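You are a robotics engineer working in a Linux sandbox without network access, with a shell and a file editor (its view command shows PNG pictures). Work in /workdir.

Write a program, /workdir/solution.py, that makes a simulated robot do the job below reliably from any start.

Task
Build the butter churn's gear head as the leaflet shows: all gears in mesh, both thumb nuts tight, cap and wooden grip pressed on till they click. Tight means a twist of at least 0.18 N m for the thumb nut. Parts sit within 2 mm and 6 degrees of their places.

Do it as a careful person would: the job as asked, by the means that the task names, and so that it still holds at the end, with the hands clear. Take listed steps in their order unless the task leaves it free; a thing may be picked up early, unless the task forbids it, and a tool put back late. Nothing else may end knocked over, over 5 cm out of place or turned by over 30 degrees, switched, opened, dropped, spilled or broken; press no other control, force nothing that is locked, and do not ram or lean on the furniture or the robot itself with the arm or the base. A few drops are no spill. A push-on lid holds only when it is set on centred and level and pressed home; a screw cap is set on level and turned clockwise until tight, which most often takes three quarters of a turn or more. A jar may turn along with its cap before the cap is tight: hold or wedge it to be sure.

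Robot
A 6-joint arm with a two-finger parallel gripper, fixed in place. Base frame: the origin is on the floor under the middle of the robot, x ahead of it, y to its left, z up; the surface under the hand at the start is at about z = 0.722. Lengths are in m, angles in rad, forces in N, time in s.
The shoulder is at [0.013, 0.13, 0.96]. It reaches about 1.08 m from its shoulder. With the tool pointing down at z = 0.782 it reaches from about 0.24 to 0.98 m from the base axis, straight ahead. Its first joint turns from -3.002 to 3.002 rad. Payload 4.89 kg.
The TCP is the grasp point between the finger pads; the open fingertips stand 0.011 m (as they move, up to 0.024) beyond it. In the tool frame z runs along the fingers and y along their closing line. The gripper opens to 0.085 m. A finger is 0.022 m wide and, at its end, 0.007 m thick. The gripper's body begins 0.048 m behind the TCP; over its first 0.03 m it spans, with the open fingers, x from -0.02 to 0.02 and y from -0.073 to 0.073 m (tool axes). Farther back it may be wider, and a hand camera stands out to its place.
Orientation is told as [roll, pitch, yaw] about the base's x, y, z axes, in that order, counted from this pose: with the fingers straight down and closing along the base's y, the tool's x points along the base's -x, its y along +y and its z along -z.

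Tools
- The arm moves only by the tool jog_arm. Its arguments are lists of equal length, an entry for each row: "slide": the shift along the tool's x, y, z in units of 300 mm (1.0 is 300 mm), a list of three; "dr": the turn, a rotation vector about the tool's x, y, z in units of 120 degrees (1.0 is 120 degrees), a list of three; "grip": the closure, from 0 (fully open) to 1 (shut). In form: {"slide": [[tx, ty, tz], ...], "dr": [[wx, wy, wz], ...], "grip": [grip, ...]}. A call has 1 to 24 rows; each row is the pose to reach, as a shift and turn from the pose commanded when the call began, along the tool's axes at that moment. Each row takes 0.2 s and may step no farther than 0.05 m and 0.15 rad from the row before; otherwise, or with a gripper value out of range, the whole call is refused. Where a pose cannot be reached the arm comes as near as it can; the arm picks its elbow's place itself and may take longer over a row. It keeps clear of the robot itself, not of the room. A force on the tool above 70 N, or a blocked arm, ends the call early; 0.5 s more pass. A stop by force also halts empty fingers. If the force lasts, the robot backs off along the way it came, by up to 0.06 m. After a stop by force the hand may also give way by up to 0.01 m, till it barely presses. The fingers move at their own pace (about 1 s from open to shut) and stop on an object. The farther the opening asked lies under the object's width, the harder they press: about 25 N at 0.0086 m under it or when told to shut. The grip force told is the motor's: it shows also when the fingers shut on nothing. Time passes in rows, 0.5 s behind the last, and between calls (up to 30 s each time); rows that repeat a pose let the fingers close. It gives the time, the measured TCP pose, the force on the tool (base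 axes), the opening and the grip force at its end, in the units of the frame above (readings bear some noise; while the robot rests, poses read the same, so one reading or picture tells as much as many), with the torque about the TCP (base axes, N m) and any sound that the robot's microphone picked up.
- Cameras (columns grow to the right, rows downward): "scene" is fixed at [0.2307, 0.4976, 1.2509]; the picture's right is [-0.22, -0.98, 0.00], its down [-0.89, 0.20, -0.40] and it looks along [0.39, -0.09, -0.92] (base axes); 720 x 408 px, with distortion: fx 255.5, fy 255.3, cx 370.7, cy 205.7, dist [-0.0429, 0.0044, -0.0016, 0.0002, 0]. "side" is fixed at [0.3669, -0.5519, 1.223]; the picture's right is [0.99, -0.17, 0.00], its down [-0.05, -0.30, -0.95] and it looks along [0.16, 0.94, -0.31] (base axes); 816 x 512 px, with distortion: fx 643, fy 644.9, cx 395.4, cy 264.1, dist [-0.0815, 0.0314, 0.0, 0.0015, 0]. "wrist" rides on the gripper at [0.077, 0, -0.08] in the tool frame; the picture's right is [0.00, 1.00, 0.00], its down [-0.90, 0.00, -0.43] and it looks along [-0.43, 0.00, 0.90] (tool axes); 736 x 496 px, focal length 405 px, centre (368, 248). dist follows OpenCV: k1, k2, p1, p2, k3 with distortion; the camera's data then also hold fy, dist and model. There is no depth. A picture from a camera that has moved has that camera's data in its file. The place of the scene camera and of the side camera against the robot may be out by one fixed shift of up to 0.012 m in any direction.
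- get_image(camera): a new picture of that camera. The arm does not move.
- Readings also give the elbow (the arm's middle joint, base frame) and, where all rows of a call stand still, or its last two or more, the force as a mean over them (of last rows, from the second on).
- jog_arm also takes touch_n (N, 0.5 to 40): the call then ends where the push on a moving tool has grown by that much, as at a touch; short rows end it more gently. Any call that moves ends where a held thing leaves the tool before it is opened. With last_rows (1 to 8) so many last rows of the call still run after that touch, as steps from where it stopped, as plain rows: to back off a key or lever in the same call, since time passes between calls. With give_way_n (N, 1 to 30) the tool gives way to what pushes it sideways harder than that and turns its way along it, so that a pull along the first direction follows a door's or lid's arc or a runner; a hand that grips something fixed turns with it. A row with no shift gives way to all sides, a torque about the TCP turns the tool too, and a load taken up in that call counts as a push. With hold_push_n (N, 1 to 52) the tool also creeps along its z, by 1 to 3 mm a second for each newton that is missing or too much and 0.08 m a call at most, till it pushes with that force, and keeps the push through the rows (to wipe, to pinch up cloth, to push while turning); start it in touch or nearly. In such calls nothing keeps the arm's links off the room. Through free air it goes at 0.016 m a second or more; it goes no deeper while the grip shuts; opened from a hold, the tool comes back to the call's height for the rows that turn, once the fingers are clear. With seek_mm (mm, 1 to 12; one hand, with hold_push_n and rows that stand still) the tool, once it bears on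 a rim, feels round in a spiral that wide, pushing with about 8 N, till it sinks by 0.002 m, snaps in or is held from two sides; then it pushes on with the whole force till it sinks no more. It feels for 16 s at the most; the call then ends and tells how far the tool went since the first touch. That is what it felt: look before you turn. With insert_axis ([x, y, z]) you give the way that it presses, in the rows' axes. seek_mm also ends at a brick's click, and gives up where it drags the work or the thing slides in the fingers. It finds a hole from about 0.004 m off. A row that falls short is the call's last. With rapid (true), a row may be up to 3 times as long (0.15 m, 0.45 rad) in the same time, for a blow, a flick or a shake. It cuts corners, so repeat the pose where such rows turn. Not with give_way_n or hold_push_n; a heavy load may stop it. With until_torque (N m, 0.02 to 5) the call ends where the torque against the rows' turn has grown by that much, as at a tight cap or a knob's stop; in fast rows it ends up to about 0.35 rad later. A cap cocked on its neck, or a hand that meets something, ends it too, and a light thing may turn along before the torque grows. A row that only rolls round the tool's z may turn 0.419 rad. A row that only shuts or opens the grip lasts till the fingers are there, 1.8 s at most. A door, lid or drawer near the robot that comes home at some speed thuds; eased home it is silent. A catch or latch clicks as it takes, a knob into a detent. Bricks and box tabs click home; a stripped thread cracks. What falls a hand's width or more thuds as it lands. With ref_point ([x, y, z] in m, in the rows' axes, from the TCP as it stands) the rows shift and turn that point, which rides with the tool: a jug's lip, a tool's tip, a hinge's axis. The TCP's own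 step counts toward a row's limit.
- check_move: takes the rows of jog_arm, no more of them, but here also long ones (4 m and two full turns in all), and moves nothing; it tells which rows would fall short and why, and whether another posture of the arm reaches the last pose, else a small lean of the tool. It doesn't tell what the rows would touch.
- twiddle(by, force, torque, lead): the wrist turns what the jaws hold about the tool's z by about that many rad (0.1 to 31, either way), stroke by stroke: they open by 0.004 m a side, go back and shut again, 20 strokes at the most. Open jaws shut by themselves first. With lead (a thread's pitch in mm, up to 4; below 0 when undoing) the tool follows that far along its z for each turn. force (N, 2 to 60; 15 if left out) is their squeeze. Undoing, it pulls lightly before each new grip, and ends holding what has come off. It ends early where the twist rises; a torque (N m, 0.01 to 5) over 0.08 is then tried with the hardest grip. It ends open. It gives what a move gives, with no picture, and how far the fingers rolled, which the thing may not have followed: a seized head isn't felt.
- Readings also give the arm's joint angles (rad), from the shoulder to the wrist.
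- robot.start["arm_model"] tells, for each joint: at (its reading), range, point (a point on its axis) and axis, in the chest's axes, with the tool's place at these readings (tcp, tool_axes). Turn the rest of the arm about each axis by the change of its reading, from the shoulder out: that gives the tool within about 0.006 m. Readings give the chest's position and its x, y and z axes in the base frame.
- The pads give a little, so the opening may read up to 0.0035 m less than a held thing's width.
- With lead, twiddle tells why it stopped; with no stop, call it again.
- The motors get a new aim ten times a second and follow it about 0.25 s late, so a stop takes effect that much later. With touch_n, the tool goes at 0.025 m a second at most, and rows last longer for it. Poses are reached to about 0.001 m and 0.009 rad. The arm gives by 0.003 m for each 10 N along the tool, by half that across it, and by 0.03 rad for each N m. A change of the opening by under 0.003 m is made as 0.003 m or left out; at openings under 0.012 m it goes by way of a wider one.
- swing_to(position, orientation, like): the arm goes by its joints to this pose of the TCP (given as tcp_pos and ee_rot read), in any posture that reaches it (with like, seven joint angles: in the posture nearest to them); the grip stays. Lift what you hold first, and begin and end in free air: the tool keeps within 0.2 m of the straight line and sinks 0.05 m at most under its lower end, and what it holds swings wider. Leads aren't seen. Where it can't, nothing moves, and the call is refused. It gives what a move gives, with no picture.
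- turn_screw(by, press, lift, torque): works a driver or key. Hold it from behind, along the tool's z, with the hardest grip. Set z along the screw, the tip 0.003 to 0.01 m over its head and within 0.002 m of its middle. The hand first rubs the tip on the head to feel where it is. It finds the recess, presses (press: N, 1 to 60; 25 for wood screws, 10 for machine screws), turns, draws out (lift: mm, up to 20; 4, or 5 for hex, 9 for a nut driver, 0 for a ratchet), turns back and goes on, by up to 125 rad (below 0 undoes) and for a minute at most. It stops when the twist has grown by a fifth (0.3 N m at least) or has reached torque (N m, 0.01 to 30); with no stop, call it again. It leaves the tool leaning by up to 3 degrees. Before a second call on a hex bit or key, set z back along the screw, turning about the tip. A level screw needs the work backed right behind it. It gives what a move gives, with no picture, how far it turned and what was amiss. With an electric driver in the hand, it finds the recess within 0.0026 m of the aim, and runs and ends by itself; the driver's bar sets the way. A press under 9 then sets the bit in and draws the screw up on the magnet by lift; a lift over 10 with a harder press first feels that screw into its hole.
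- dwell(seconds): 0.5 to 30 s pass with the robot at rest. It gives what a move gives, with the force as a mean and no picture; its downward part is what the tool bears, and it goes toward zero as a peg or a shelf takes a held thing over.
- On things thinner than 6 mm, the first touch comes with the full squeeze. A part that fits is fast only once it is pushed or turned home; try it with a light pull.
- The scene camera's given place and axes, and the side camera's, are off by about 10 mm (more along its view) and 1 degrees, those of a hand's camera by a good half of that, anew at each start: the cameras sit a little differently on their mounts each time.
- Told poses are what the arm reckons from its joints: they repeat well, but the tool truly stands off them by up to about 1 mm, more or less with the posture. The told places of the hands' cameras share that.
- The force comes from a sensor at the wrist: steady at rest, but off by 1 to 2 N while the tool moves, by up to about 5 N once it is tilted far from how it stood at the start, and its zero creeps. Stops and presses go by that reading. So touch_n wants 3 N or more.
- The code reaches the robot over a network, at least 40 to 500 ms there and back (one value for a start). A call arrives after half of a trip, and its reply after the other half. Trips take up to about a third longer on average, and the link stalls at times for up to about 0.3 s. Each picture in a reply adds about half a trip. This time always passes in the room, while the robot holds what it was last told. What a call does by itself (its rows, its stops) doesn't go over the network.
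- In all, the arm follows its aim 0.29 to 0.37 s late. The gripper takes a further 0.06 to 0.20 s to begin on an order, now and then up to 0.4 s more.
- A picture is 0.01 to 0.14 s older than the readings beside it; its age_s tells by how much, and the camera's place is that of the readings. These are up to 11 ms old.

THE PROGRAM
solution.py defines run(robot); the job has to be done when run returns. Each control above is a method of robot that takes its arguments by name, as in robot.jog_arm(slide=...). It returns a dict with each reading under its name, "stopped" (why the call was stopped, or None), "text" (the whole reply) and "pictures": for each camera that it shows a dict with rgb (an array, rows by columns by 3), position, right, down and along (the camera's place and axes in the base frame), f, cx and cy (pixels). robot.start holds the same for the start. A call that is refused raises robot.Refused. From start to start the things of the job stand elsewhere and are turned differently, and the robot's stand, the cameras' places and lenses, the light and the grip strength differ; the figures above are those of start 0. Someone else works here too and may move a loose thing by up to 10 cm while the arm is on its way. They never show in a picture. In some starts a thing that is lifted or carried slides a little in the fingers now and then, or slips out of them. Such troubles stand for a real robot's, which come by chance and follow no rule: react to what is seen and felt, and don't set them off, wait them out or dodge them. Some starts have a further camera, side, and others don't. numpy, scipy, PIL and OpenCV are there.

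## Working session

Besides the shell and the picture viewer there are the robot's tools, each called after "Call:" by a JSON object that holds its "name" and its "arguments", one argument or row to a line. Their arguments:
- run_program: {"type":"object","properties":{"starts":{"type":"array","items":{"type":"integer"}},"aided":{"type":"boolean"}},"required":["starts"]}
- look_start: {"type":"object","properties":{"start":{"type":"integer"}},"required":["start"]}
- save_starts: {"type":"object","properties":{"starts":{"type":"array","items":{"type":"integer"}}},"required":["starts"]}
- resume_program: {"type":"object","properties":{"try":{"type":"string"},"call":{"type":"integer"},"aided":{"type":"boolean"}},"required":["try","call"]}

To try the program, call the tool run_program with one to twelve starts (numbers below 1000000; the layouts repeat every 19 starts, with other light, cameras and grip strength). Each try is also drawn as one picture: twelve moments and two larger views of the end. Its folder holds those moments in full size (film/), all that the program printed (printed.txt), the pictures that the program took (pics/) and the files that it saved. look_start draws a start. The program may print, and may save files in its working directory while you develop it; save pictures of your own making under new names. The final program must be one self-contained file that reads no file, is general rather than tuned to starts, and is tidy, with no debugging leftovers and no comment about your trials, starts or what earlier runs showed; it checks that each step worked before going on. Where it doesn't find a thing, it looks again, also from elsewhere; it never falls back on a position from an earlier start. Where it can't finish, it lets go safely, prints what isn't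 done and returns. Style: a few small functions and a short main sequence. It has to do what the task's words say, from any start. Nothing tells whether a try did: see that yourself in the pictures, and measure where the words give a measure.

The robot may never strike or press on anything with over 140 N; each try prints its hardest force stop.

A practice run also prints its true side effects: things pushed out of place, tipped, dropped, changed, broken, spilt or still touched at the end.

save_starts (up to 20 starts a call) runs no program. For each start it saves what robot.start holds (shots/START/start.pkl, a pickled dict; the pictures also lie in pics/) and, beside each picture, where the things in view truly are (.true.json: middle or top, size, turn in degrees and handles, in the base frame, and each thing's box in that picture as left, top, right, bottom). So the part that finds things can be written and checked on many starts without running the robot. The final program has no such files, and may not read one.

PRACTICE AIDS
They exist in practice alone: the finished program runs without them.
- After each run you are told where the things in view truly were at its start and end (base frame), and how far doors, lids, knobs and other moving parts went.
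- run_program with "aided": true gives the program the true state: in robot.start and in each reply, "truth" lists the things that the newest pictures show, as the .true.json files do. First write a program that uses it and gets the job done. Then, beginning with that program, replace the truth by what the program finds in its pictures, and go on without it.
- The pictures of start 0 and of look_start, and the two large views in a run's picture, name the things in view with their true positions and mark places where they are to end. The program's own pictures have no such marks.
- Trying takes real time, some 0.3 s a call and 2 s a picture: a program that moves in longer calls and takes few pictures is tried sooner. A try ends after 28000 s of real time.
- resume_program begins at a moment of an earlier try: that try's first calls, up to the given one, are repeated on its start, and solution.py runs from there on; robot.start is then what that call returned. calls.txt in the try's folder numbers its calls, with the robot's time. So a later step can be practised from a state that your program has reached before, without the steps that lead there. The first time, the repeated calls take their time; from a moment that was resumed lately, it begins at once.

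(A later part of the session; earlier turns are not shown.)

```bash
cd /workdir && cat src/e_bench.py src/f_parts.py
```

```text
# ---------------------------------------------------------------- the bench

class Bench:
    """What is known of the board, the case and the loose parts, and safe ways of moving among them."""

    def __init__(self, arm):
        self.arm, self.board, self.case, self.grey = arm, None, None, np.full(3, 128.0)
        self.parts, self.fitted = [], {}    # the fitted parts by their steps; their poses count from the case
        self.held = None
        self.detours = cycle((0, 0.5, -0.5))
        self.detour = next(self.detours)    # turns the viewpoints, so that a second look is from elsewhere

    def rebuild(self):
        """Makes the fitted parts a part of the case's shape."""
        for (step, grip), crank in product(self.fitted.items(), self.fitted.values()):
            if step.kind is GRIP and step.fastened and crank.kind is CRANK:
                grip.pose = crank.pose @ GRIP_ON_CRANK
        self.case.kind = Kind(CASE.name, Group([Thing(CASE, np.eye(4)), *self.fitted.values()]))

    def all_parts(self):
        return self.parts + [part.moved(self.case.pose) for part in self.fitted.values()]

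    def missing(self):
        """The kinds of the parts whose whereabouts are not known."""
        return list((Counter(KIT) - Counter(part.kind for part in self.all_parts())).elements())

    @property
    def leaflet(self):
        return Thing(LEAFLET, self.board.pose @ LEAFLET_ON_BOARD)

    def floor(self, points):
        """The height of the table, the board or the case under each point."""
        height = np.full(points.shape[:-1], TABLE)
        for thing in filter(None, (self.board, self.case)):
            local = apply(inv(thing.pose), points)
            for middle, half in thing.kind.shape.boxes:
                over = (abs(local[..., :2] - middle[:2]) < half[:2]).all(-1)
                height = np.maximum(height, over * (points[..., 2] - local[..., 2] + middle[2] + half[2]))
        return height

    def settle(self, thing):
        """Lowers or lifts the thing till it rests on the floor."""
        skin = apply(thing.pose, thing.kind.shape.skin)
        thing.pose = frame(Z * (self.floor(skin) - skin[:, 2]).max()) @ thing.pose
        return thing

    def scene(self, without=None, near=None):
        """Everything that the hand must keep clear of."""
        parts = [part for part in self.all_parts()
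                 if not (without and part.kind is without.kind and part.overlaps(without))
                 and (near is None or np.linalg.norm(part.middle - near) < 120 + part.kind.size[0] / 2)]
        return Group([self.board, self.leaflet, *([Thing(CASE, self.case.pose)] if self.case else []), *parts])

    def room(self, tools, scene):
        """The clearance of the hand as it is now, with what it holds, at each of these poses."""
        room = clearances(tools, hand_shape(round(self.arm.opening)), scene)
        for k, tool in enumerate(tools if self.held else ()):
            room[k] = min(room[k], self.held.kind.shape.distance(apply(inv(tool @ self.held.pose), scene.skin)).min())
        return room

    def travel(self, goal):
        """Goes to the goal by the lowest way that is clear, and well above anything loose."""
        start, scene = self.arm.aim, self.scene()
        low, at_ends = max(start[2, 3], goal[2, 3]), self.room([start, goal], scene)
        if np.linalg.norm((goal - start)[:2, 3]) > 50:
            hanging = start[2, 3] - apply(start @ self.held.pose, self.held.kind.shape.skin)[:, 2].min() if self.held else 70
            low = max(low, TABLE + 78 + max(26, hanging))
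        for height in np.arange(low, max(low, 1080) + 1, 25):
            stops = [start, raised(start, height), raised(goal, height), goal]
            path = np.array(sum((self.arm.path(a, b, 15) for a, b in zip(stops, stops[1:])), []))
            margins = at_ends - 1.5 + 0.15 * cdist(path[:, :2, 3], [start[:2, 3], goal[:2, 3]])
            if (self.room(path, scene) >= np.minimum(margins.min(1), 14)).all():
                return self.arm.go(*stops[1:])
        raise Trouble("there is no clear way")

    def prepare(self, view):
        """Hides the leaflet's drawings from searches and takes the board's colour as the view's grey."""
        pixels = view.ignore(self.leaflet).project(apply(self.board.pose, grid(span(460, 8), span(250, 8), [9])))[None]
        colours = view.sample(view.rgb, pixels)[view.sample(view.ignored, pixels) == 0]
        if len(colours) > 40:
            self.grey = np.median(colours[np.ptp(colours, axis=1) < 0.35 * colours.max(1) + 1], axis=0)
        view.grey = self.grey
        return view.ignore(self.held) if self.held else view

    def look(self):
        return self.prepare(self.arm.look())

    def look_at(self, target, distance, yaw=0.0, pitch=0.0, aside=0.0):
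        """Looks at the target from about that distance; at yaw zero the camera is on the robot's side."""
        heading, scene = heading_of(target) + self.detour, self.scene()
        options = grid(span(1.5, 0.3), span(0.6, 0.15), np.arange(0, 200, 40))
        for more_yaw, more_pitch, farther in sorted(options, key=lambda option: abs(option) @ (1, 2.1, 0.01)):
            tool = self.arm.viewpoint(target, heading + yaw + more_yaw, pitch + more_pitch, distance + farther) @ frame(aside * Y)
            if tool[2, 3] > TABLE + 95 and self.room([tool], scene)[0] > 18:
                self.travel(tool)
                return self.look()
        raise Trouble("there is no place to look from")


def clearances(tools, hand, scene):
    """How far the hand and the wrist stay from the scene at each pose; below zero out of reach."""
    corners = np.array([apply(tool, hand.corners) for tool in tools])
    room = np.minimum(scene.distance(corners), corners[..., 2] - TABLE).min(1)
    for k in np.flatnonzero(room > 0):
        if not reachable(tools[k]):
            room[k] = -1
            continue
        local, joints = apply(inv(tools[k]), scene.skin), posture(tools[k])[2]
        near = local[(local[:, 2] < 50) & (abs(local[:, :2]) < 130).all(1)]
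        wrist = min(joints[:, 2].min() - TABLE - 20, cdist(joints, scene.skin).min()) - 62
        room[k] = min(room[k], wrist, hand.distance(near).min(initial=25))
    return room


def overlook(arm, heading):
    arm.move(raised(arm.aim, 1130), spin(np.clip(heading, -1.8, 1.8)) @ frame((540, 0, 1130), tool_axes(0, -0.15)))
    return arm.look()


def find_grey(views):
    points = level_grid((0, 0), 1500, 6, TABLE + 5)
    plan = top_view(views, [np.clip((0.55 - view.warmth()) / 0.3, -0.5, 0.5) for view in views], points)
    return next(rectangles(plan, points, (470, 260)))


def find_board(bench):
    """Looks round from high up for the grey board on the wooden table."""
    start, views = heading_of(bench.arm.pose[:3, 3]), []
    bench.arm.set_opening(WIDE_OPEN)
    for change in (0, -0.8, 0.8, -1.6, 1.6):
        views.append(overlook(bench.arm, start + change))
        fit, pose = find_grey(views)
        if fit > 0.15:
            views += [overlook(bench.arm, heading_of(pose[:3, 3]) + side) for side in (0.4, 0, -0.4)]
            fit, pose = find_grey(views)
        if fit > 0.42:
            bench.board = Thing(BOARD, frame(-5 * Z) @ pose @ spin(np.pi * (pose[:2, 1] @ pose[:2, 3] < 0)))
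            refine([bench.board], views, [LEVEL * 8], (8, 5, 3, 2))
            return [bench.prepare(view) for view in views]
    raise Trouble("the work board is not in sight")


def find_blue(views, centre, reach, step):
    """The case's pose from its blue plate alone; its two ends are not told apart."""
    points = level_grid(centre, reach, step, TABLE + 9 + PLATE)
    plan = top_view(views, [np.clip((-0.1 - view.warmth()) / 0.2, 0, 1) for view in views], points)
    fit, pose = next(rectangles(plan, points, (125, 52)))
    if fit < 0.25:
        raise Trouble("the case is not in sight")
    return frame(-PLATE * Z) @ pose


def match_each(case, views, turns):
    """Copies of the case, each matched to one view alone, and their mean support."""
    copies = [Thing(case.kind, case.pose) for _ in views]
    scores = [slide(copy, [view], grid(span(12, 0.75), span(12, 0.75), [0]), turns) for copy, view in zip(copies, views)]
    for copy, view in zip(copies, views):
        refine([copy], [view], [[2, 2, 2, 0.02, 0.02, 0.02]], (2, 1.5))
    return np.mean(scores), copies


def reconcile(case, copies, pads, views):
    """Moves the case and the camera so that they agree with what each single view showed."""
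    camera, marks = views[0].camera, np.array([(x, 0, z) for x, top in PIN_TOPS.items() for z in (PLATE, top)])
    camera_pose, case_pose, pad_marks = camera.pose, case.pose, pads.kind.shape.points[::8]

    def pixels(poses, pad_pose):
        return np.vstack([views[0].project(apply(views[0].tool @ pad_pose, pad_marks)),
                          *(view.project(apply(pose, marks)) for pose, view in zip(poses, views))])

    def misfit(step):
        camera.pose, case.pose = nudge(camera_pose, step[:6]), nudge(case_pose, step[6:])
        return np.r_[(pixels([case.pose] * len(views), np.eye(4)) - seen).ravel(), 30 * step[3:6]]

    seen = pixels([copy.pose for copy in copies], pads.pose)
    misfit(least_squares(misfit, np.zeros(12), loss="soft_l1", x_scale=[1, 1, 1, 0.01, 0.01, 0.01] * 2).x)
    pads.pose = np.eye(4)


def calibrate(case, views):
    """Finds the camera's true place on the hand, and the case, from the finger pads and the case's pins."""
    camera, pads = views[0].camera, Thing(Kind("pads", pad_shape(views[0].opening)), np.eye(4), True)
    sight = unit(11 * X + 5 * Z - camera.pose[:3, 3])
    slide(pads, views[::2], grid(span(14, 0.6), span(14, 0.6), span(24, 3)) @ [Y, np.cross(Y, sight), sight])
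    refine([pads], views, [[3] * 3 + [1e-4] * 3])
    camera.pose, pads.pose = inv(pads.pose) @ camera.pose, np.eye(4)
    plate, turns = find_blue(views, case.middle, 180, 2), [spin(yaw) for yaw in span(0.03, 0.015)]
    ends = [match_each(Thing(CASE, plate @ spin(end)), views, turns) for end in (0, np.pi)]
    copies = max(ends, key=lambda end: end[0])[1]
    case.pose = copies[0].pose
    reconcile(case, copies, pads, views)
    refine([case, pads], views, [[5, 5, 5, 0.02, 0.02, 0.03], [0.4] * 3 + [0.002] * 3], (3, 2, 2, 1.5, 1.5),
           camera_doubt=[6, 6, 6, 0.01, 0.01, 0.01])
    return np.median([support(case, [view]) for view in views])


def find_case(bench, views):
    """Finds the case and walks round it, till the camera is calibrated on it."""
    stations = np.array([(-2.0, 0.2, 240, 30), (-1.1, -0.25, 300, -30), (-0.2, 0.25, 220, 0),
                         (0.7, -0.3, 300, 40), (1.6, 0.1, 250, -40), (2.3, 0.25, 330, 0)])
    for _ in range(3):
        bench.case = Thing(CASE, find_blue(views, bench.board.middle, 600, 4))
        bench.arm.set_opening(60)
        close = [bench.look_at(apply(bench.case.pose, np.array([x, 0, 45])), distance, yaw, pitch)
                 for yaw, pitch, distance, x in stations]
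        if calibrate(bench.case, close) > 0.4:
            return
        bench.arm.camera.pose, bench.detour = bench.arm.camera.told, next(bench.detours)
        views = [bench.prepare(overlook(bench.arm, heading_of(bench.board.middle) + side)) for side in (0.3, -0.3)]
    raise Trouble("the case's pins cannot be made out")


def search_case(case, guesses, views, others):
    """Of the case as it is and the best matches near the guessed poses, the one that the views back best."""
    trials = [Thing(case.kind, pose) for pose in guesses]
    for trial in trials:
        slide(trial, views, grid(span(12, 1), span(12, 1), span(2, 2)), [spin(yaw) for yaw in span(0.06, 0.015)], others)
        refine([trial], views, [[2, 2, 2, 0.01, 0.01, 0.02]], (2, 1.5, 1.5), others)
    return max([case, *trials], key=lambda trial: support(trial, views, others=others)[0] + 0.03 * (trial is case))


def refind_case(bench):
    """Looks from high up for the case, which may have been moved."""
    others = [bench.held] if bench.held else []
    views = two_views(bench, bench.case.middle, 400, aside=170 * len(others))
    plate = find_blue(views, bench.case.middle, 260, 2)
    plate = plate @ spin(np.pi * (plate[:3, 0] @ bench.case.pose[:3, 0] < 0))
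    bench.case = search_case(bench.case, [bench.case.pose, plate], views, others)


def measure_case(bench, views, others):
    """Follows the case, which creeps as it is worked on. Returns False if too little of it is in sight."""
    seen = Thing(bench.case.kind, bench.case.pose)
    if sum(len(view.edges(seen, others)[0]) for view in views) < max(110, 0.06 * len(seen.kind.shape.points)):
        return False
    refine([seen], views, [[1, 1, 0.5, 0.003, 0.003, 0.005]], (3, 2, 1.5, 1.5), others)
    if support(seen, views, others=others) < 0.4:
        seen = search_case(seen, [bench.case.pose], views, others)
    if support(seen, views, others=others) < 0.22:
        raise Trouble("the case is not where it was")
    bench.case = seen
    return True


def survey(bench):
    """Pictures of the whole front of the board, where the parts lie."""
    bench.arm.set_opening(WIDE_OPEN)
    spots = [(x, -255, 9) for x in span(450, 150)] + [(-x, -50, 9) for x in span(400, 200)]
    views = [bench.look_at(spot, 310, 0, -0.1) for spot in apply(bench.board.pose, np.array(spots) - 120 * bench.detour * Y)]
    slide(bench.board, views, grid(span(16, 1), span(16, 1), [0]), [spin(angle) for angle in span(0.02, 0.005)])
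    refine([bench.board], views, [LEVEL * 2], (2, 1.5))
    return views


def two_views(bench, point, distance=200, pitch=-0.2, aside=0.0):
    """Pictures of the point from the left and from the right."""
    side = np.sign(wrap(lean_and_yaw(bench.arm.aim)[1] - heading_of(point))) or 1
    return [bench.look_at(point, distance, 0.8 * way, pitch, aside * way) for way in (side, -side)]


# ---------------------------------------------------------------- finding the parts

def likeness(colours, kind):
    """How well colours suit the kind, from 0 to 1."""
    spread = np.array([0.4, 0.07, 0.07]) + 0.2 * np.linalg.norm(kind.colour[1:]) * np.array([0.8, 1, 1.2])
    misfit = (((colours - kind.colour) / spread) ** 2).sum(-1)
    if kind in (NUT, DOUBLE):
        misfit = np.minimum(misfit, (((colours - GLINT_OF_BRASS) / (0.5, 0.07, 0.15)) ** 2).sum(-1) + 0.5)
    return np.exp(-0.5 * misfit).astype(np.float32)


def has_colour(part, views):
    skin = 0.7 * apply(part.pose, part.kind.shape.skin) + 0.3 * part.middle
    colours = [np.median(view.sample(view.colours, view.project(skin)[None])[0], axis=0) for view in views]
    return likeness(np.array(colours), part.kind).max() > 0.1


def sure_support(kind):
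    """The support at which such a part is surely there."""
    return 0.38 if kind.teeth else 0.62


def attitudes(kind, level):
    """The ways that a part may stand, or else lean, lie or stand on its head."""
    if kind.ways == 2:
        rolls = (0,) if level else (-np.pi / 2, -0.4, 0.4, np.pi / 2, np.pi)
        return [spin(end + yaw) @ spin(roll, X) for end, yaw, roll in grid((0, np.pi), span(0.04 + 0.08 * (kind is CRANK), 0.03), rolls)]
    if level:
        return phases(kind)
    tilts = [(0.3, 8), (0.6, 10), (0.9, 12), (1.25, 16), (1.55, 20), (1.9, 16), (2.4, 10), (np.pi, 1)]
    return [spin(yaw) @ spin(tilt, Y) for tilt, count in tilts[:5 if kind in TUBES else None] for yaw in circle(count)]


def phases(kind):
    """Turns about the bore that show the teeth in every position."""
    return [spin(yaw) for yaw in (circle(28) / 4 if kind is DRIVE else circle(4) / kind.teeth if kind.teeth else [0])]


def polish(bench, part, views):
    """Fits the part's pose in full, and stands it level if it nearly is. Returns the support."""
    turning = 0.2 if part.kind.ways or part.kind.teeth else 1e-4
    slide(part, views, grid(span(2, 1), span(2, 1), span(2, 2)), phases(part.kind))
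    refine([part], views, [[3, 3, 3, 0.2, 0.2, turning]], (3, 2, 2, 1.5))
    if part.kind.teeth and part.tilt > 0.05:
        slide(part, views, grid(*[span(0.7, 0.7)] * 3), [frame(axes=turn(lean)) for lean in grid(span(0.12, 0.04), span(0.12, 0.04), [0])])
        slide(part, views, np.zeros((1, 3)), phases(part.kind))
        refine([part], views, [[3, 3, 3, 0.2, 0.2, turning]], (3, 2, 2, 1.5))
    level = bench.settle(Thing(part.kind, part.pose @ frame(axes=turn(swing(Z, part.pose[2, :3])))))
    if part.tilt < 0.15 and abs(level.pose[2, 3] - part.pose[2, 3]) < 4:
        refine([level], views, [[3, 3, 1, 0.005, 0.005, turning]], (2, 1.5))
        if support(level, views) > 0.94 * support(part, views):
            part.pose = level.pose
    return support(part, views)[0]


def best_fit(bench, kind, spot, views, level):
    """The best backed pose of such a part near the spot, with its support."""
    reach = max(9, kind.size.max() / (8 if kind.ways == 2 else 3) * (kind.teeth == 0))
    flat = np.ptp(bench.floor(spot[:3, 3] + grid(span(24, 8), span(24, 8), [0]))) == 0
    shifts = grid(span(reach, 1.5), span(9 if kind.ways == 2 else reach, 1.5), [0] if flat else [-8, -4, 0]) @ spot[:3, :3].T
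    trials = [bench.settle(Thing(kind, spot @ way @ frame(-kind.middle))) for way in attitudes(kind, level)]
    scores = [slide(trial, views, shifts) for trial in trials]
    fits = [(polish(bench, trials[k], views), trials[k]) for k in np.argsort(scores)[-(2 if level else 4):]]
    return max(fits, key=lambda fit: fit[0])


def views_of(point, views, count=3):
    """The nearest views that show the point and its surroundings."""
    patch = point + grid((-12, 0, 12), (-12, 0, 12), [0])
    showing = [view for view in views if view.shows(view.project(patch)).mean() > 0.7]
    return sorted(showing, key=lambda view: np.linalg.norm(view.pose[:3, 3] - point))[:count]


def spots(bench, kind, views, points, busy):
    """Places whose look and size suit the kind, best first."""
    beyond_board = (abs(apply(inv(bench.board.pose), points)[..., :2]) - (470, 260)).max(2)
    if kind is BRIDGE:
        plan = np.minimum(top_view(views, [view.energy * (view.warmth() < 0.4) for view in views], points + 4 * Z), 0.45)
        return rectangles(-plan * (busy > 0) * (abs(beyond_board) > 16), points, (114, 14))
    plan = likeness(top_view(views, [view.colours for view in views], points), kind) * (busy > 0)
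    plan += 0.5 * top_view(views, [likeness(view.colours, kind) for view in views], points)
    if kind is CRANK:
        return rectangles(plan * (busy > 0), points, (55, 10.5))
    if kind is GRIP:
        plan = cv2.GaussianBlur(plan, (0, 0), 3) * busy + 0.2 * plan * (busy > 0) * (beyond_board < -8)
        return rectangles(plan, points, (15, 15), [0])
    return rectangles(plan * (busy + 0.15 * (busy > 0) * (kind is not PINION)), points, np.full(2, 0.42 * kind.size[0]), [0])


def identify(bench, kind, spot, views):
    """The part of that kind at the spot and how sure that is, 1 being quite sure; 0 if none is there."""
    sure = sure_support(kind)
    score, part = best_fit(bench, kind, spot, views, True)
    if score < sure or kind is GRIP or kind.ways != 2 and np.ptp(bench.floor(apply(part.pose, kind.shape.skin))) > 0:
        score, part = max((score, part), best_fit(bench, kind, spot, views, False), key=lambda fit: fit[0] - 0.02 * fit[1].tilt)
    if DEBUG is not None: DEBUG.append((kind.name,0,spot[:3,3],score,part,has_colour(part,views)))
    impossible = kind.teeth and 1 < part.tilt < 2 or any(map(part.overlaps, bench.all_parts()))
    return score / sure * (score > 0.72 * sure and has_colour(part, views) and not impossible), part


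def search(bench, kind, count, views, points, busy):
    """Up to that many parts of the kind that the views show."""
    found = []
    for _, (contrast, spot) in zip(range(count + 4 + 12 // len(bench.missing())), spots(bench, kind, views, points, busy)):
        near = views_of(spot[:3, 3], views)
        if sum(score > 1 for score, _ in found) >= count or contrast < 0.005:
            break
        score, part = identify(bench, kind, spot, near) if len(near) > 1 else (0, None)
        if score:
            same = [fit for fit in found if part.overlaps(fit[1])]
            found = [fit for fit in found if fit not in same] + [max([(score, part), *same], key=lambda fit: fit[0])]
    return [part for _, part in sorted(found, key=lambda fit: -fit[0])[:count]]


def scan(bench, views, centre, reach):
    """Adds the missing parts that the views show within reach of the centre."""
    points = level_grid(centre, reach, 2, TABLE + 20)
    points[..., 2] = np.maximum(points[..., 2], bench.floor(points) + 9)
    on_table = (abs(apply(inv(bench.board.pose), points)[..., :2] + (0, 150)) < (545, 295)).all(2)
    busy = top_view(views, [view.busyness() for view in views], points) * on_table
    for kind, count in Counter(bench.missing()).items():
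        for view, thing in product(views, bench.all_parts()):
            view.ignore(thing)
        bench.parts += search(bench, kind, count, views, points, busy)


def recheck(bench, views):
    """Measures the known parts that the views show anew, and forgets those that are gone."""
    for part in list(bench.parts):
        near = views_of(part.middle, views)
        if len(near) > 1:
            seen = Thing(part.kind, part.pose)
            if polish(bench, seen, near) > 0.8 * sure_support(part.kind) and has_colour(seen, near):
                part.pose = seen.pose
            else:
                bench.parts.remove(part)


def locate(bench, kind):
    """A loose part of the kind, with close pictures that show it where it lies now."""
    for _ in range(6):
        if not any(part.kind is kind for part in bench.parts):
            views = survey(bench)
            recheck(bench, views)
            scan(bench, views, apply(bench.board.pose, -110 * Y), 600)
        known = [part for part in bench.parts if part.kind is kind]
        if known:
            part = min(known, key=lambda part: np.linalg.norm(part.middle - bench.case.middle))
            bench.arm.set_opening(WIDE_OPEN)
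            views = two_views(bench, part.middle)
            bench.parts.remove(part)
            recheck(bench, views)
            spot = frame(part.middle, turn(Z * heading_of(part.pose[:3, 0]) * (kind.ways == 2)))
            score, seen = identify(bench, kind, spot, views)
            if score:
                bench.parts.append(seen)
            if bench.missing():
                scan(bench, views, part.middle, 160)
            if score:
                return seen, views
        bench.detour = next(bench.detours)
    raise Trouble(f"the {kind.name} is nowhere to be seen")


DEBUG=None
```

```bash
cd /workdir && cat src/g_grasp.py src/h_work.py
```

```text
# ---------------------------------------------------------------- choosing a grasp

@cache
def holds(kind):
    """Ways to hold the kind, best first: a cost, the end, the lean, the shift aside and the fingertips' bite."""
    table = grid((0, np.pi)[:1 + (kind.ways == 2)], span(2.4, 0.1), span(9, 3), np.arange(17))
    _, lean, aside, bite = table.T[..., None]
    band = np.arange(*kind.band, 0.5) + 0.25 - np.mean(kind.band)
    on_pad = (abs(band * np.sin(lean) + aside) < 10) & (abs(band * np.cos(lean) + bite - 18) < 17.5)
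    contact = 0.5 * on_pad.sum(1, keepdims=True)
    cost = abs(lean) + 0.15 * np.maximum(min(12, contact.max()) - contact, 0) + 0.06 * abs(aside) + 0.03 * abs(bite - 9)
    table = np.c_[cost, table][contact[:, 0] >= (3.5 if kind is BRIDGE else 4.5)]
    return table[np.argsort(table[:, 0])]


def open_hand(kind):
    """The room that the hand takes up as it grips or frees such a part."""
    return hand_shape(round(kind.width + 3), 4)


def hold_pose(kind, end, lean, aside, bite):
    """The tool's pose in the part's frame."""
    centre = frame((kind.middle[0] * (kind is CRANK), 0, np.mean(kind.band)))
    return centre @ spin(end) @ spin(lean, Y) @ frame((aside, 0, finger_length(kind.width) - bite), DOWN)


def alike(part):
    """The poses that the part might as well have, since it is the same all round or at both ends."""
    kind, pose = part.kind, part.pose
    if kind.ways:
        return [pose @ spin(angle) for angle in circle(4 if kind is DRIVE else 1)]
    ends = [pose, pose @ frame(Z * kind.size[2]) @ spin(np.pi, Y)][:1 + (kind in TUBES)]
    return [end @ spin(heading_of(end[2, :3]) * (part.tilt > 0.05) + angle) for end in ends for angle in circle(24)]


def ranked(options, hold):
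    """For the part's poses, each with a cost: the costs and poses of the tool, the most upright first."""
    tools = np.array([pose for _, pose in options]) @ hold
    tilts = np.arccos(np.clip(-tools[:, 2, 2], -1, 1))
    costs = np.array([cost for cost, _ in options]) + 2 * tilts ** 2
    return [(costs[k], tools[k]) for k in np.argsort(costs) if tilts[k] < 1.07]


def easiest(tools, hand, scene, limit=np.inf):
    """Of the ranked poses the easiest that is clear, with its whole cost; None if none stays under the limit."""
    best = None
    for cost, tool in tools:
        cost += 0.15 * abs(posture(tool)[1]) if cost < limit else 0
        room = clearances([tool], hand, scene)[0] if cost < limit else 0
        cost += 0.3 * max(3 - room, 0)
        if room > 1 and cost < limit and in_easy_reach(tool, hand, scene):
            limit, best = cost, tool
    return limit, best


def in_easy_reach(tool, hand, scene):
    """Whether the hand can come in along its fingers and go straight up again."""
    return posture(tool)[0] < FULL_STRETCH - 4 and clearances([backed(tool, 60), frame(60 * Z) @ tool], hand, scene).min() > 1


def spares(kind, hold, hand):
    """Whether the open hand clears the part itself."""
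    return min(hand.distance(apply(inv(hold), kind.shape.skin)).min(), kind.shape.distance(apply(hold, hand.corners)).min()) > 1


def plan(bench, part, goals, most_lean=np.pi):
    """The tool's poses for taking the part and for setting it at one of the goals; None if no hold suits both."""
    kind, starts = part.kind, [(0, pose) for pose in alike(part)]
    hand = open_hand(kind)
    here, there = bench.scene(part, part.middle), bench.scene(part, goals[0][1][:3, 3])
    best, limit = None, np.inf
    for cost, *way in holds(kind)[abs(holds(kind)[:, 2]) <= most_lean]:
        if cost > limit:
            break
        hold = hold_pose(kind, *way)
        takings, settings = ranked(starts, hold), ranked(goals, hold)
        if takings and settings and cost + takings[0][0] + settings[0][0] < limit and spares(kind, hold, hand):
            taking, start = easiest(takings, hand, here, limit - cost - settings[0][0])
            setting, end = (0, None) if start is None else easiest(settings, hand, there, limit - cost - taking)
            if end is not None:
                best, limit = (start, end), cost + taking + setting - 0.25
    return best


# ---------------------------------------------------------------- handling a part

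def reach_for(bench, part, tool, views=()):
    """Brings the open fingers round the part, after a last look at it. Returns the hold."""
    arm, kind, hold = bench.arm, part.kind, inv(part.pose) @ tool
    bench.travel(backed(tool, 60))
    arm.set_opening(max(kind.width + 11, 50))
    view = bench.look()
    shifted = Thing(kind, part.pose)
    if slide(shifted, [view], grid(span(8, 0.5), span(8, 0.5), [0])) < 0.55 * sure_support(kind):
        raise Trouble(f"the {kind.name} is not where it was")
    if np.linalg.norm(shifted.middle - part.middle) > 2.5:
        part.pose, views = shifted.pose, ()
    refine([part], [view, *views], [[2, 2, 0.7, 0.01, 0.01, 0.02]], (2, 1.5))
    refine([part], [view], [[1, 1, 0.1, 0.002, 0.002, 0.01]], (2, 1.5))
    arm.set_opening(kind.width + 11)
    tool = part.pose @ hold
    arm.go(backed(tool, 30))
    if not arm.move(tool, step=5, touch_n=6):
        short = between(arm.pose, tool)[2]
        arm.move(backed(arm.pose, 1.2 if short < 3 else 40))
        if short >= 3:
            raise Trouble(f"the fingers met something beside the {kind.name}")
    return hold


def take(bench, part, tool, views=()):
    """Grips the loose part and lifts it."""
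    arm, hold = bench.arm, reach_for(bench, part, tool, views)
    arm.set_opening(0)
    if abs(arm.opening - part.kind.width + 0.5) > 3:
        let_go(bench, max(arm.opening, part.kind.width))
        raise Trouble(f"the fingers missed the {part.kind.name}")
    bench.parts.remove(part)
    bench.held = Thing(part.kind, frame(between(arm.pose, part.pose @ hold)[:3] * (1, 0, 1)) @ inv(hold), True)
    arm.go(frame(20 * Z) @ arm.aim, frame(60 * Z) @ arm.aim, step=15)


def let_go(bench, width):
    """Opens the fingers a little and draws them back."""
    arm, bench.held = bench.arm, None
    arm.set_opening(width + 10)
    arm.move(backed(arm.aim, 25), backed(arm.aim, 60), step=15)


def measure_hold(bench, view):
    """Finds how the held part sits in the fingers now, as it may have slid or turned between them."""
    held = bench.held
    if bench.arm.opening < EMPTY:
        raise Trouble(f"the {held.kind.name} has slipped out")
    slid, pivot = Thing(held.kind, held.pose, True), inv(held.pose) @ frame(Z * (finger_length(held.kind.width) - 9))
    slide(slid, [view], grid(span(9, 0.6), [0], span(9, 0.6)), [pivot @ spin(angle, Y) @ inv(pivot) for angle in span(0.3, 0.04)])
    doubt = np.array([1, 1, 1, 0.02, 0.02, 0.01 + 0.1 * (held.kind.teeth > 0)])
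    refine([held], [view], [doubt])
    refine([slid], [view], [3 * doubt], (3, 2, 2, 1.5, 1.5, 1.5))
    if support(slid, [view]) > support(held, [view]) + 0.07:
        held.pose = slid.pose


def resting_goals(bench, kind):
    """Poses in which such a part may be let go on a free patch of the board, each with a cost."""
    if kind is BRIDGE:
        return [(0, bench.board.pose @ BRIDGE_ON_BOARD @ spin(end)) for end in (0, np.pi)]
    points, taken = apply(bench.board.pose, grid(span(330, 30), np.arange(-210, -20, 30), [9])), bench.scene().skin
    free = cdist(points[:, :2], taken[taken[:, 2] > points[0, 2] + 5, :2]).min(1)
    spot = frame(points[np.argmax(np.minimum(free, 90 + kind.size[0] / 2) - 0.1 * abs(np.hypot(*points.T[:2]) - 620))])
    poses = [(abs(tilt), bench.settle(Thing(kind, spot @ spin(yaw) @ spin(tilt, Y) @ frame(-kind.middle))).pose)
             for tilt, yaw in grid([0] if kind.ways == 2 else (0, np.pi / 2, -np.pi / 2), circle(12))]
    return [(2 * tilt + 0.3 * drop, frame(drop * Z) @ pose) for tilt, pose in poses for drop in (0, 4)]


def set_down(bench):
    """Lays the held part on the board, upright if the hold allows."""
    arm, held = bench.arm, bench.held
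    _, tool = easiest(ranked(resting_goals(bench, held.kind), inv(held.pose)), open_hand(held.kind), bench.scene())
    if tool is None:
        raise Trouble(f"there is no place to lay the {held.kind.name} down")
    bench.travel(frame(65 * Z) @ tool)
    arm.move(tool, step=3, touch_n=5)
    bench.parts.append(bench.settle(held.moved(arm.pose)))
    let_go(bench, held.kind.width)


def recover(bench, step=None):
    """Rises clear of what went wrong, finds the case anew and frees the hand."""
    arm, bench.detour = bench.arm, next(bench.detours)
    carried = bench.held and bench.held.moved(arm.pose)
    arm.rise(TABLE + 220)
    if carried and arm.opening < EMPTY:
        bench.held = None
        bench.parts.append(bench.settle(carried))
    refind_case(bench)
    if bench.held:
        set_down(bench)


def withdraw(bench):
    """Lets go of what the hand may still hold, where it is borne, and rises clear."""
    if bench.held:
        with suppress(Trouble):
            recover(bench)
    if bench.held:
        bench.arm.move(raised(bench.arm.aim, TABLE), touch_n=5)
        let_go(bench, bench.held.kind.width)
    bench.arm.rise(TABLE + 300)


# ---------------------------------------------------------------- the steps

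@dataclass(eq=False)
class Step:
    kind: Kind
    x: float              # along the case
    z: float              # above its plate
    rest: float = 0       # how far above its seat the part rests till it is screwed or pressed home
    fastened: bool = False

    def seat(self, bench):
        """The part's place, counted from the case."""
        if self.kind is GRIP:
            return fitted_pose(bench, CRANK) @ GRIP_ON_CRANK
        return frame((self.x, 0, PLATE + self.z))

    @property
    def lead(self):
        """How far above its seat the part meets the top of its pin."""
        return 23.3 if self.kind is GRIP else PIN_TOPS[AXLE if self.kind is BRIDGE else self.x] - PLATE - self.z


def fitted_pose(bench, kind):
    return next(part.pose for part in bench.fitted.values() if part.kind is kind)


def seat_goals(bench, step):
    """Poses in which the part may be let go on its pin, each with a cost."""
    seat, turns = bench.case.pose @ step.seat(bench), circle({0: 24, 2: 1, 4: 4}[step.kind.ways])
    if step.kind is CRANK:
        turns = [wrap(heading_of(fitted_pose(bench, DRIVE)[:3, 0]), np.pi / 2)]
    drops = [drop for drop in (0, 4, 8) if drop == 0 or step.kind in TUBES and drop < step.lead - 5]
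    return [(0.12 * drop + 0.3 * abs(np.sin(angle)) * (step.kind is not GRIP), seat @ frame(Z * (step.rest + drop)) @ spin(angle))
            for drop in drops for angle in turns]


def sight(bench, tool):
    """Measures the hold and the case from that pose. Returns False if the held part hides the case."""
    bench.travel(tool)
    view = bench.look()
    measure_hold(bench, view)
    return measure_case(bench, [view], [bench.held])


def thread_on(bench, step, goal):
    """Slides the held part down its pin to the goal, which counts from the case, and lets go."""
    arm, held, seat = bench.arm, bench.held, step.seat(bench)
    lead = step.lead - apply(inv(seat), apply(goal, held.kind.shape.skin))[:, 2].min()

    def tool(height, twist=0.0):
        return bench.case.pose @ seat @ frame(Z * height, turn(Z * twist)) @ inv(seat) @ goal @ inv(held.pose)

    def height():
        return (arm.pose - tool(0))[:3, 3] @ (bench.case.pose @ seat)[:3, 2]

    any(sight(bench, tool(lead + 45) @ frame(aside * Y)) for aside in (0, 80, -80))
    sight(bench, tool(lead + 9))
    arm.latched = step.fastened = False
    arm.go(tool(lead + 4))
    twist, twists = 0, cycle(np.array([0.5, 0.25, -0.25, -0.5]) * 2 * np.pi / (step.kind.teeth or 36))
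    for _ in range(6):
        if arm.move(tool(0, twist), step=1.5, touch_n=7) or height() < 2 or arm.opening < EMPTY:
            break
        if height() > min(lead - 4, 14):
            down = arm.aim[:3, :3].T @ -(bench.case.pose @ seat)[:3, 2]
            arm.follow([arm.aim] * 4, hold_push_n=9, seek_mm=4, insert_axis=down.tolist())
        elif step.kind.teeth or step.kind is CRANK:
            arm.move(tool(height() + 1.5, twist), tool(height() + 1.5, twist := next(twists)))
        else:
            break
    if height() > lead - 4:
        raise Trouble(f"the {step.kind.name} does not find its pin")
    bench.fitted[step] = held.moved(inv(bench.case.pose) @ arm.pose)
    let_go(bench, step.kind.width)


def fit(bench, step):
    """Fetches the part, from its pin if it is stuck there, and puts it on its pin."""
    for _ in range(4):
        if step in bench.fitted:
            bench.parts.append(bench.fitted.pop(step).moved(bench.case.pose))
            part, views = bench.parts[-1], ()
            bench.rebuild()
        else:
            part, views = locate(bench, step.kind)
        direct = plan(bench, part, seat_goals(bench, step), 1.15)
        start, end = direct or plan(bench, part, resting_goals(bench, part.kind)) or (None, None)
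        if start is None:
            raise Trouble(f"the {part.kind.name} cannot be gripped as it lies")
        goal = inv(bench.case.pose) @ end @ inv(start) @ part.pose
        take(bench, part, start, views)
        if direct:
            return thread_on(bench, step, goal)
        set_down(bench)


def match_on_pin(bench, step, views, others):
    """The best backed pose of the step's part anywhere along its pin."""
    kind, part = step.kind, Thing(step.kind, bench.case.pose @ step.seat(bench))
    turns = [spin(yaw) @ spin(droop, Y) for yaw, droop in grid(span(0.9, 0.025), (0, 0.09, 0.15))] if kind is CRANK else phases(kind)
    slide(part, views, grid(span(1, 1), span(1, 1), np.arange(-1, step.lead)) @ part.pose[:3, :3].T, turns, others)
    refine([part], views, [[1, 1, 2, 0.05, 0.05, 0.05 if kind.ways or kind.teeth else 1e-4]], (3, 2, 1.5, 1.5), others)
    return part


def follow_train(bench, views, others):
    """Measures anew how the fitted gears and the crank are turned."""
    for step, part in bench.fitted.items():
        seen = part.moved(bench.case.pose)
        if step.kind.teeth:
            slide(seen, views, np.zeros((1, 3)), phases(step.kind), others)
            refine([seen], views, [[1e-3] * 5 + [0.03]], (1.5,), others)
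        elif step.kind is CRANK:
            seen = match_on_pin(bench, step, views, others)
        part.pose = inv(bench.case.pose) @ seen.pose
    bench.rebuild()


def inspect(bench, step):
    """Looks at the step's pin and notes how the part sits on it, if it is there."""
    expected = Thing(step.kind, bench.case.pose @ step.seat(bench))
    bench.arm.set_opening(WIDE_OPEN)
    views = two_views(bench, expected.middle, pitch=-0.35)
    others = [bench.fitted.pop(step).moved(bench.case.pose)] if step in bench.fitted else []
    bench.rebuild()
    measure_case(bench, views, others)
    follow_train(bench, views, others)
    part = match_on_pin(bench, step, views, [bench.case])
    if support(part, views, others=[bench.case]) > 0.65 * sure_support(step.kind) and has_colour(part, views):
        bench.parts = [other for other in bench.parts if other.kind is not step.kind
                       or np.linalg.norm((other.middle - part.middle)[:2]) > 15]
        bench.fitted[step] = part.moved(inv(bench.case.pose))
        bench.rebuild()


def straddle(bench, part, sinking=0):
    """Brings the open fingers round a part that is on its pin, with room for them to sink."""
    grasp = plan(bench, part, [(0, frame(-sinking * Z) @ pose) for pose in alike(part)], 0.01)
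    if not grasp:
        raise Trouble(f"there is no room for the fingers at the {part.kind.name}")
    return reach_for(bench, part, grasp[0])


def tighten(bench, step):
    """Turns the thumb nut down till the wrist feels the torque."""
    arm, nut = bench.arm, bench.fitted[step]
    straddle(bench, nut.moved(bench.case.pose), (nut.pose - step.seat(bench))[2, 3])
    for _ in range(8):
        arm.read(arm.robot.twiddle(by=12.5, lead=1.0, torque=TIGHT, force=15))
        arm.aim = arm.pose
        step.fastened = "rose to the torque" in (arm.reply["stopped"] or "")
        if step.fastened:
            break
    let_go(bench, NUT.width)


def press(bench, step):
    """Pushes the part home with the shut fingertips, harder and harder till it clicks."""
    arm, top = bench.arm, bench.case.pose @ bench.fitted[step].pose @ frame(Z * step.kind.size[2])
    options = [(abs(np.sin(angle)), top @ spin(angle)) for angle in circle(24)]
    _, tool = easiest(ranked(options, frame(Z * (finger_length(0) + 4), DOWN)), hand_shape(0), bench.scene())
    if tool is None:
        raise Trouble(f"there is no room to press the {step.kind.name}")
    arm.set_opening(0)
    bench.travel(backed(tool, 8))
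    arm.move(backed(tool, -step.lead), step=1.5, touch_n=5)
    for force in (12, 20, 28, 36, 44, 52):
        arm.follow([arm.aim] * 8, hold_push_n=force)
        if arm.latched:
            break
    arm.move(backed(arm.aim, 15), backed(arm.aim, 50), step=5)
    step.fastened = arm.latched


def true_up(bench, step):
    """Lifts the crank level and turns it till it points along the bridge, taking up the play in its socket."""
    arm, crank, seat = bench.arm, bench.fitted[step].moved(bench.case.pose), bench.case.pose @ step.seat(bench)
    hold, yaw = straddle(bench, crank), between(seat, crank.pose)[5]
    change = between(crank.pose, seat @ spin(-0.06 * np.sign(yaw) * (abs(yaw) > 0.025)))
    arm.set_opening(0)
    arm.follow([nudge(crank.pose, k * change) @ hold for k in np.r_[np.linspace(0, 1, 14), 1, 1]] + [seat @ hold] * 3)
    let_go(bench, CRANK.width)


def remedy(bench, step, fussy):
    """What has still to be done at the step, if anything."""
    if step not in bench.fitted:
        return fit
    _, _, height, _, droop, yaw = between(step.seat(bench), bench.fitted[step].pose)
    if height > step.rest + (5 if step.kind is CRANK else 2.5 if step.rest else 1.8):
        return fit
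    if step.kind is CRANK and (np.array([height, droop, abs(yaw)]) > ((1.5, 0.102, 0.04) if fussy else (2, 0.115, 0.1))).any():
        return true_up
    if step.kind is NUT and (height > 1.8 or not step.fastened):
        return tighten
    return press if step.rest and not step.fastened else None


def install(bench, step):
    """Works at the step till the pictures show that it is done."""
    action = None if step in bench.fitted else fit
    for attempt in range(14):
        try:
            if action:
                action(bench, step)
            inspect(bench, step)
            action = remedy(bench, step, attempt < 4)
        except Trouble as trouble:
            print(f"Trying again: {trouble}.")
            action = recover
        if not action:
            return
    raise Trouble(f"the {step.kind.name} is not in its place")


def leaflet_steps():
    """The steps in the leaflet's order. The crank is looked at again after each push that may cock it."""
    crank = Step(CRANK, AXLE, 56)
    return [Step(BUSH, AXLE, 0), Step(PINION, PIN_4, 0), Step(PINION, PIN_5, 0), Step(DOUBLE, PIN_3, 0),
            Step(DRIVE, AXLE, 11), Step(PILLAR, STUD_A, 0), Step(PILLAR, STUD_B, 0), Step(COLLAR, PIN_4, 17),
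            Step(COLLAR, PIN_5, 17), Step(BRIDGE, 0, 32), Step(NUT, STUD_A, 38, 6), Step(NUT, STUD_B, 38, 6),
            crank, Step(GRIP, AXLE + CRANK_ARM, 67.7, 1), crank, Step(CAP, AXLE, 69.8, 0.8), crank]


def run(robot):
    bench, steps = Bench(Arm(robot)), leaflet_steps()
    try:
        find_case(bench, find_board(bench))
        while steps:
            install(bench, steps[0])
            steps.pop(0)
        print("The gear head is built.")
    except (Trouble, robot.Refused) as trouble:
        print(f"Stopped: {trouble}. Not done: {', '.join(step.kind.name for step in dict.fromkeys(steps))}.")
    withdraw(bench)
```

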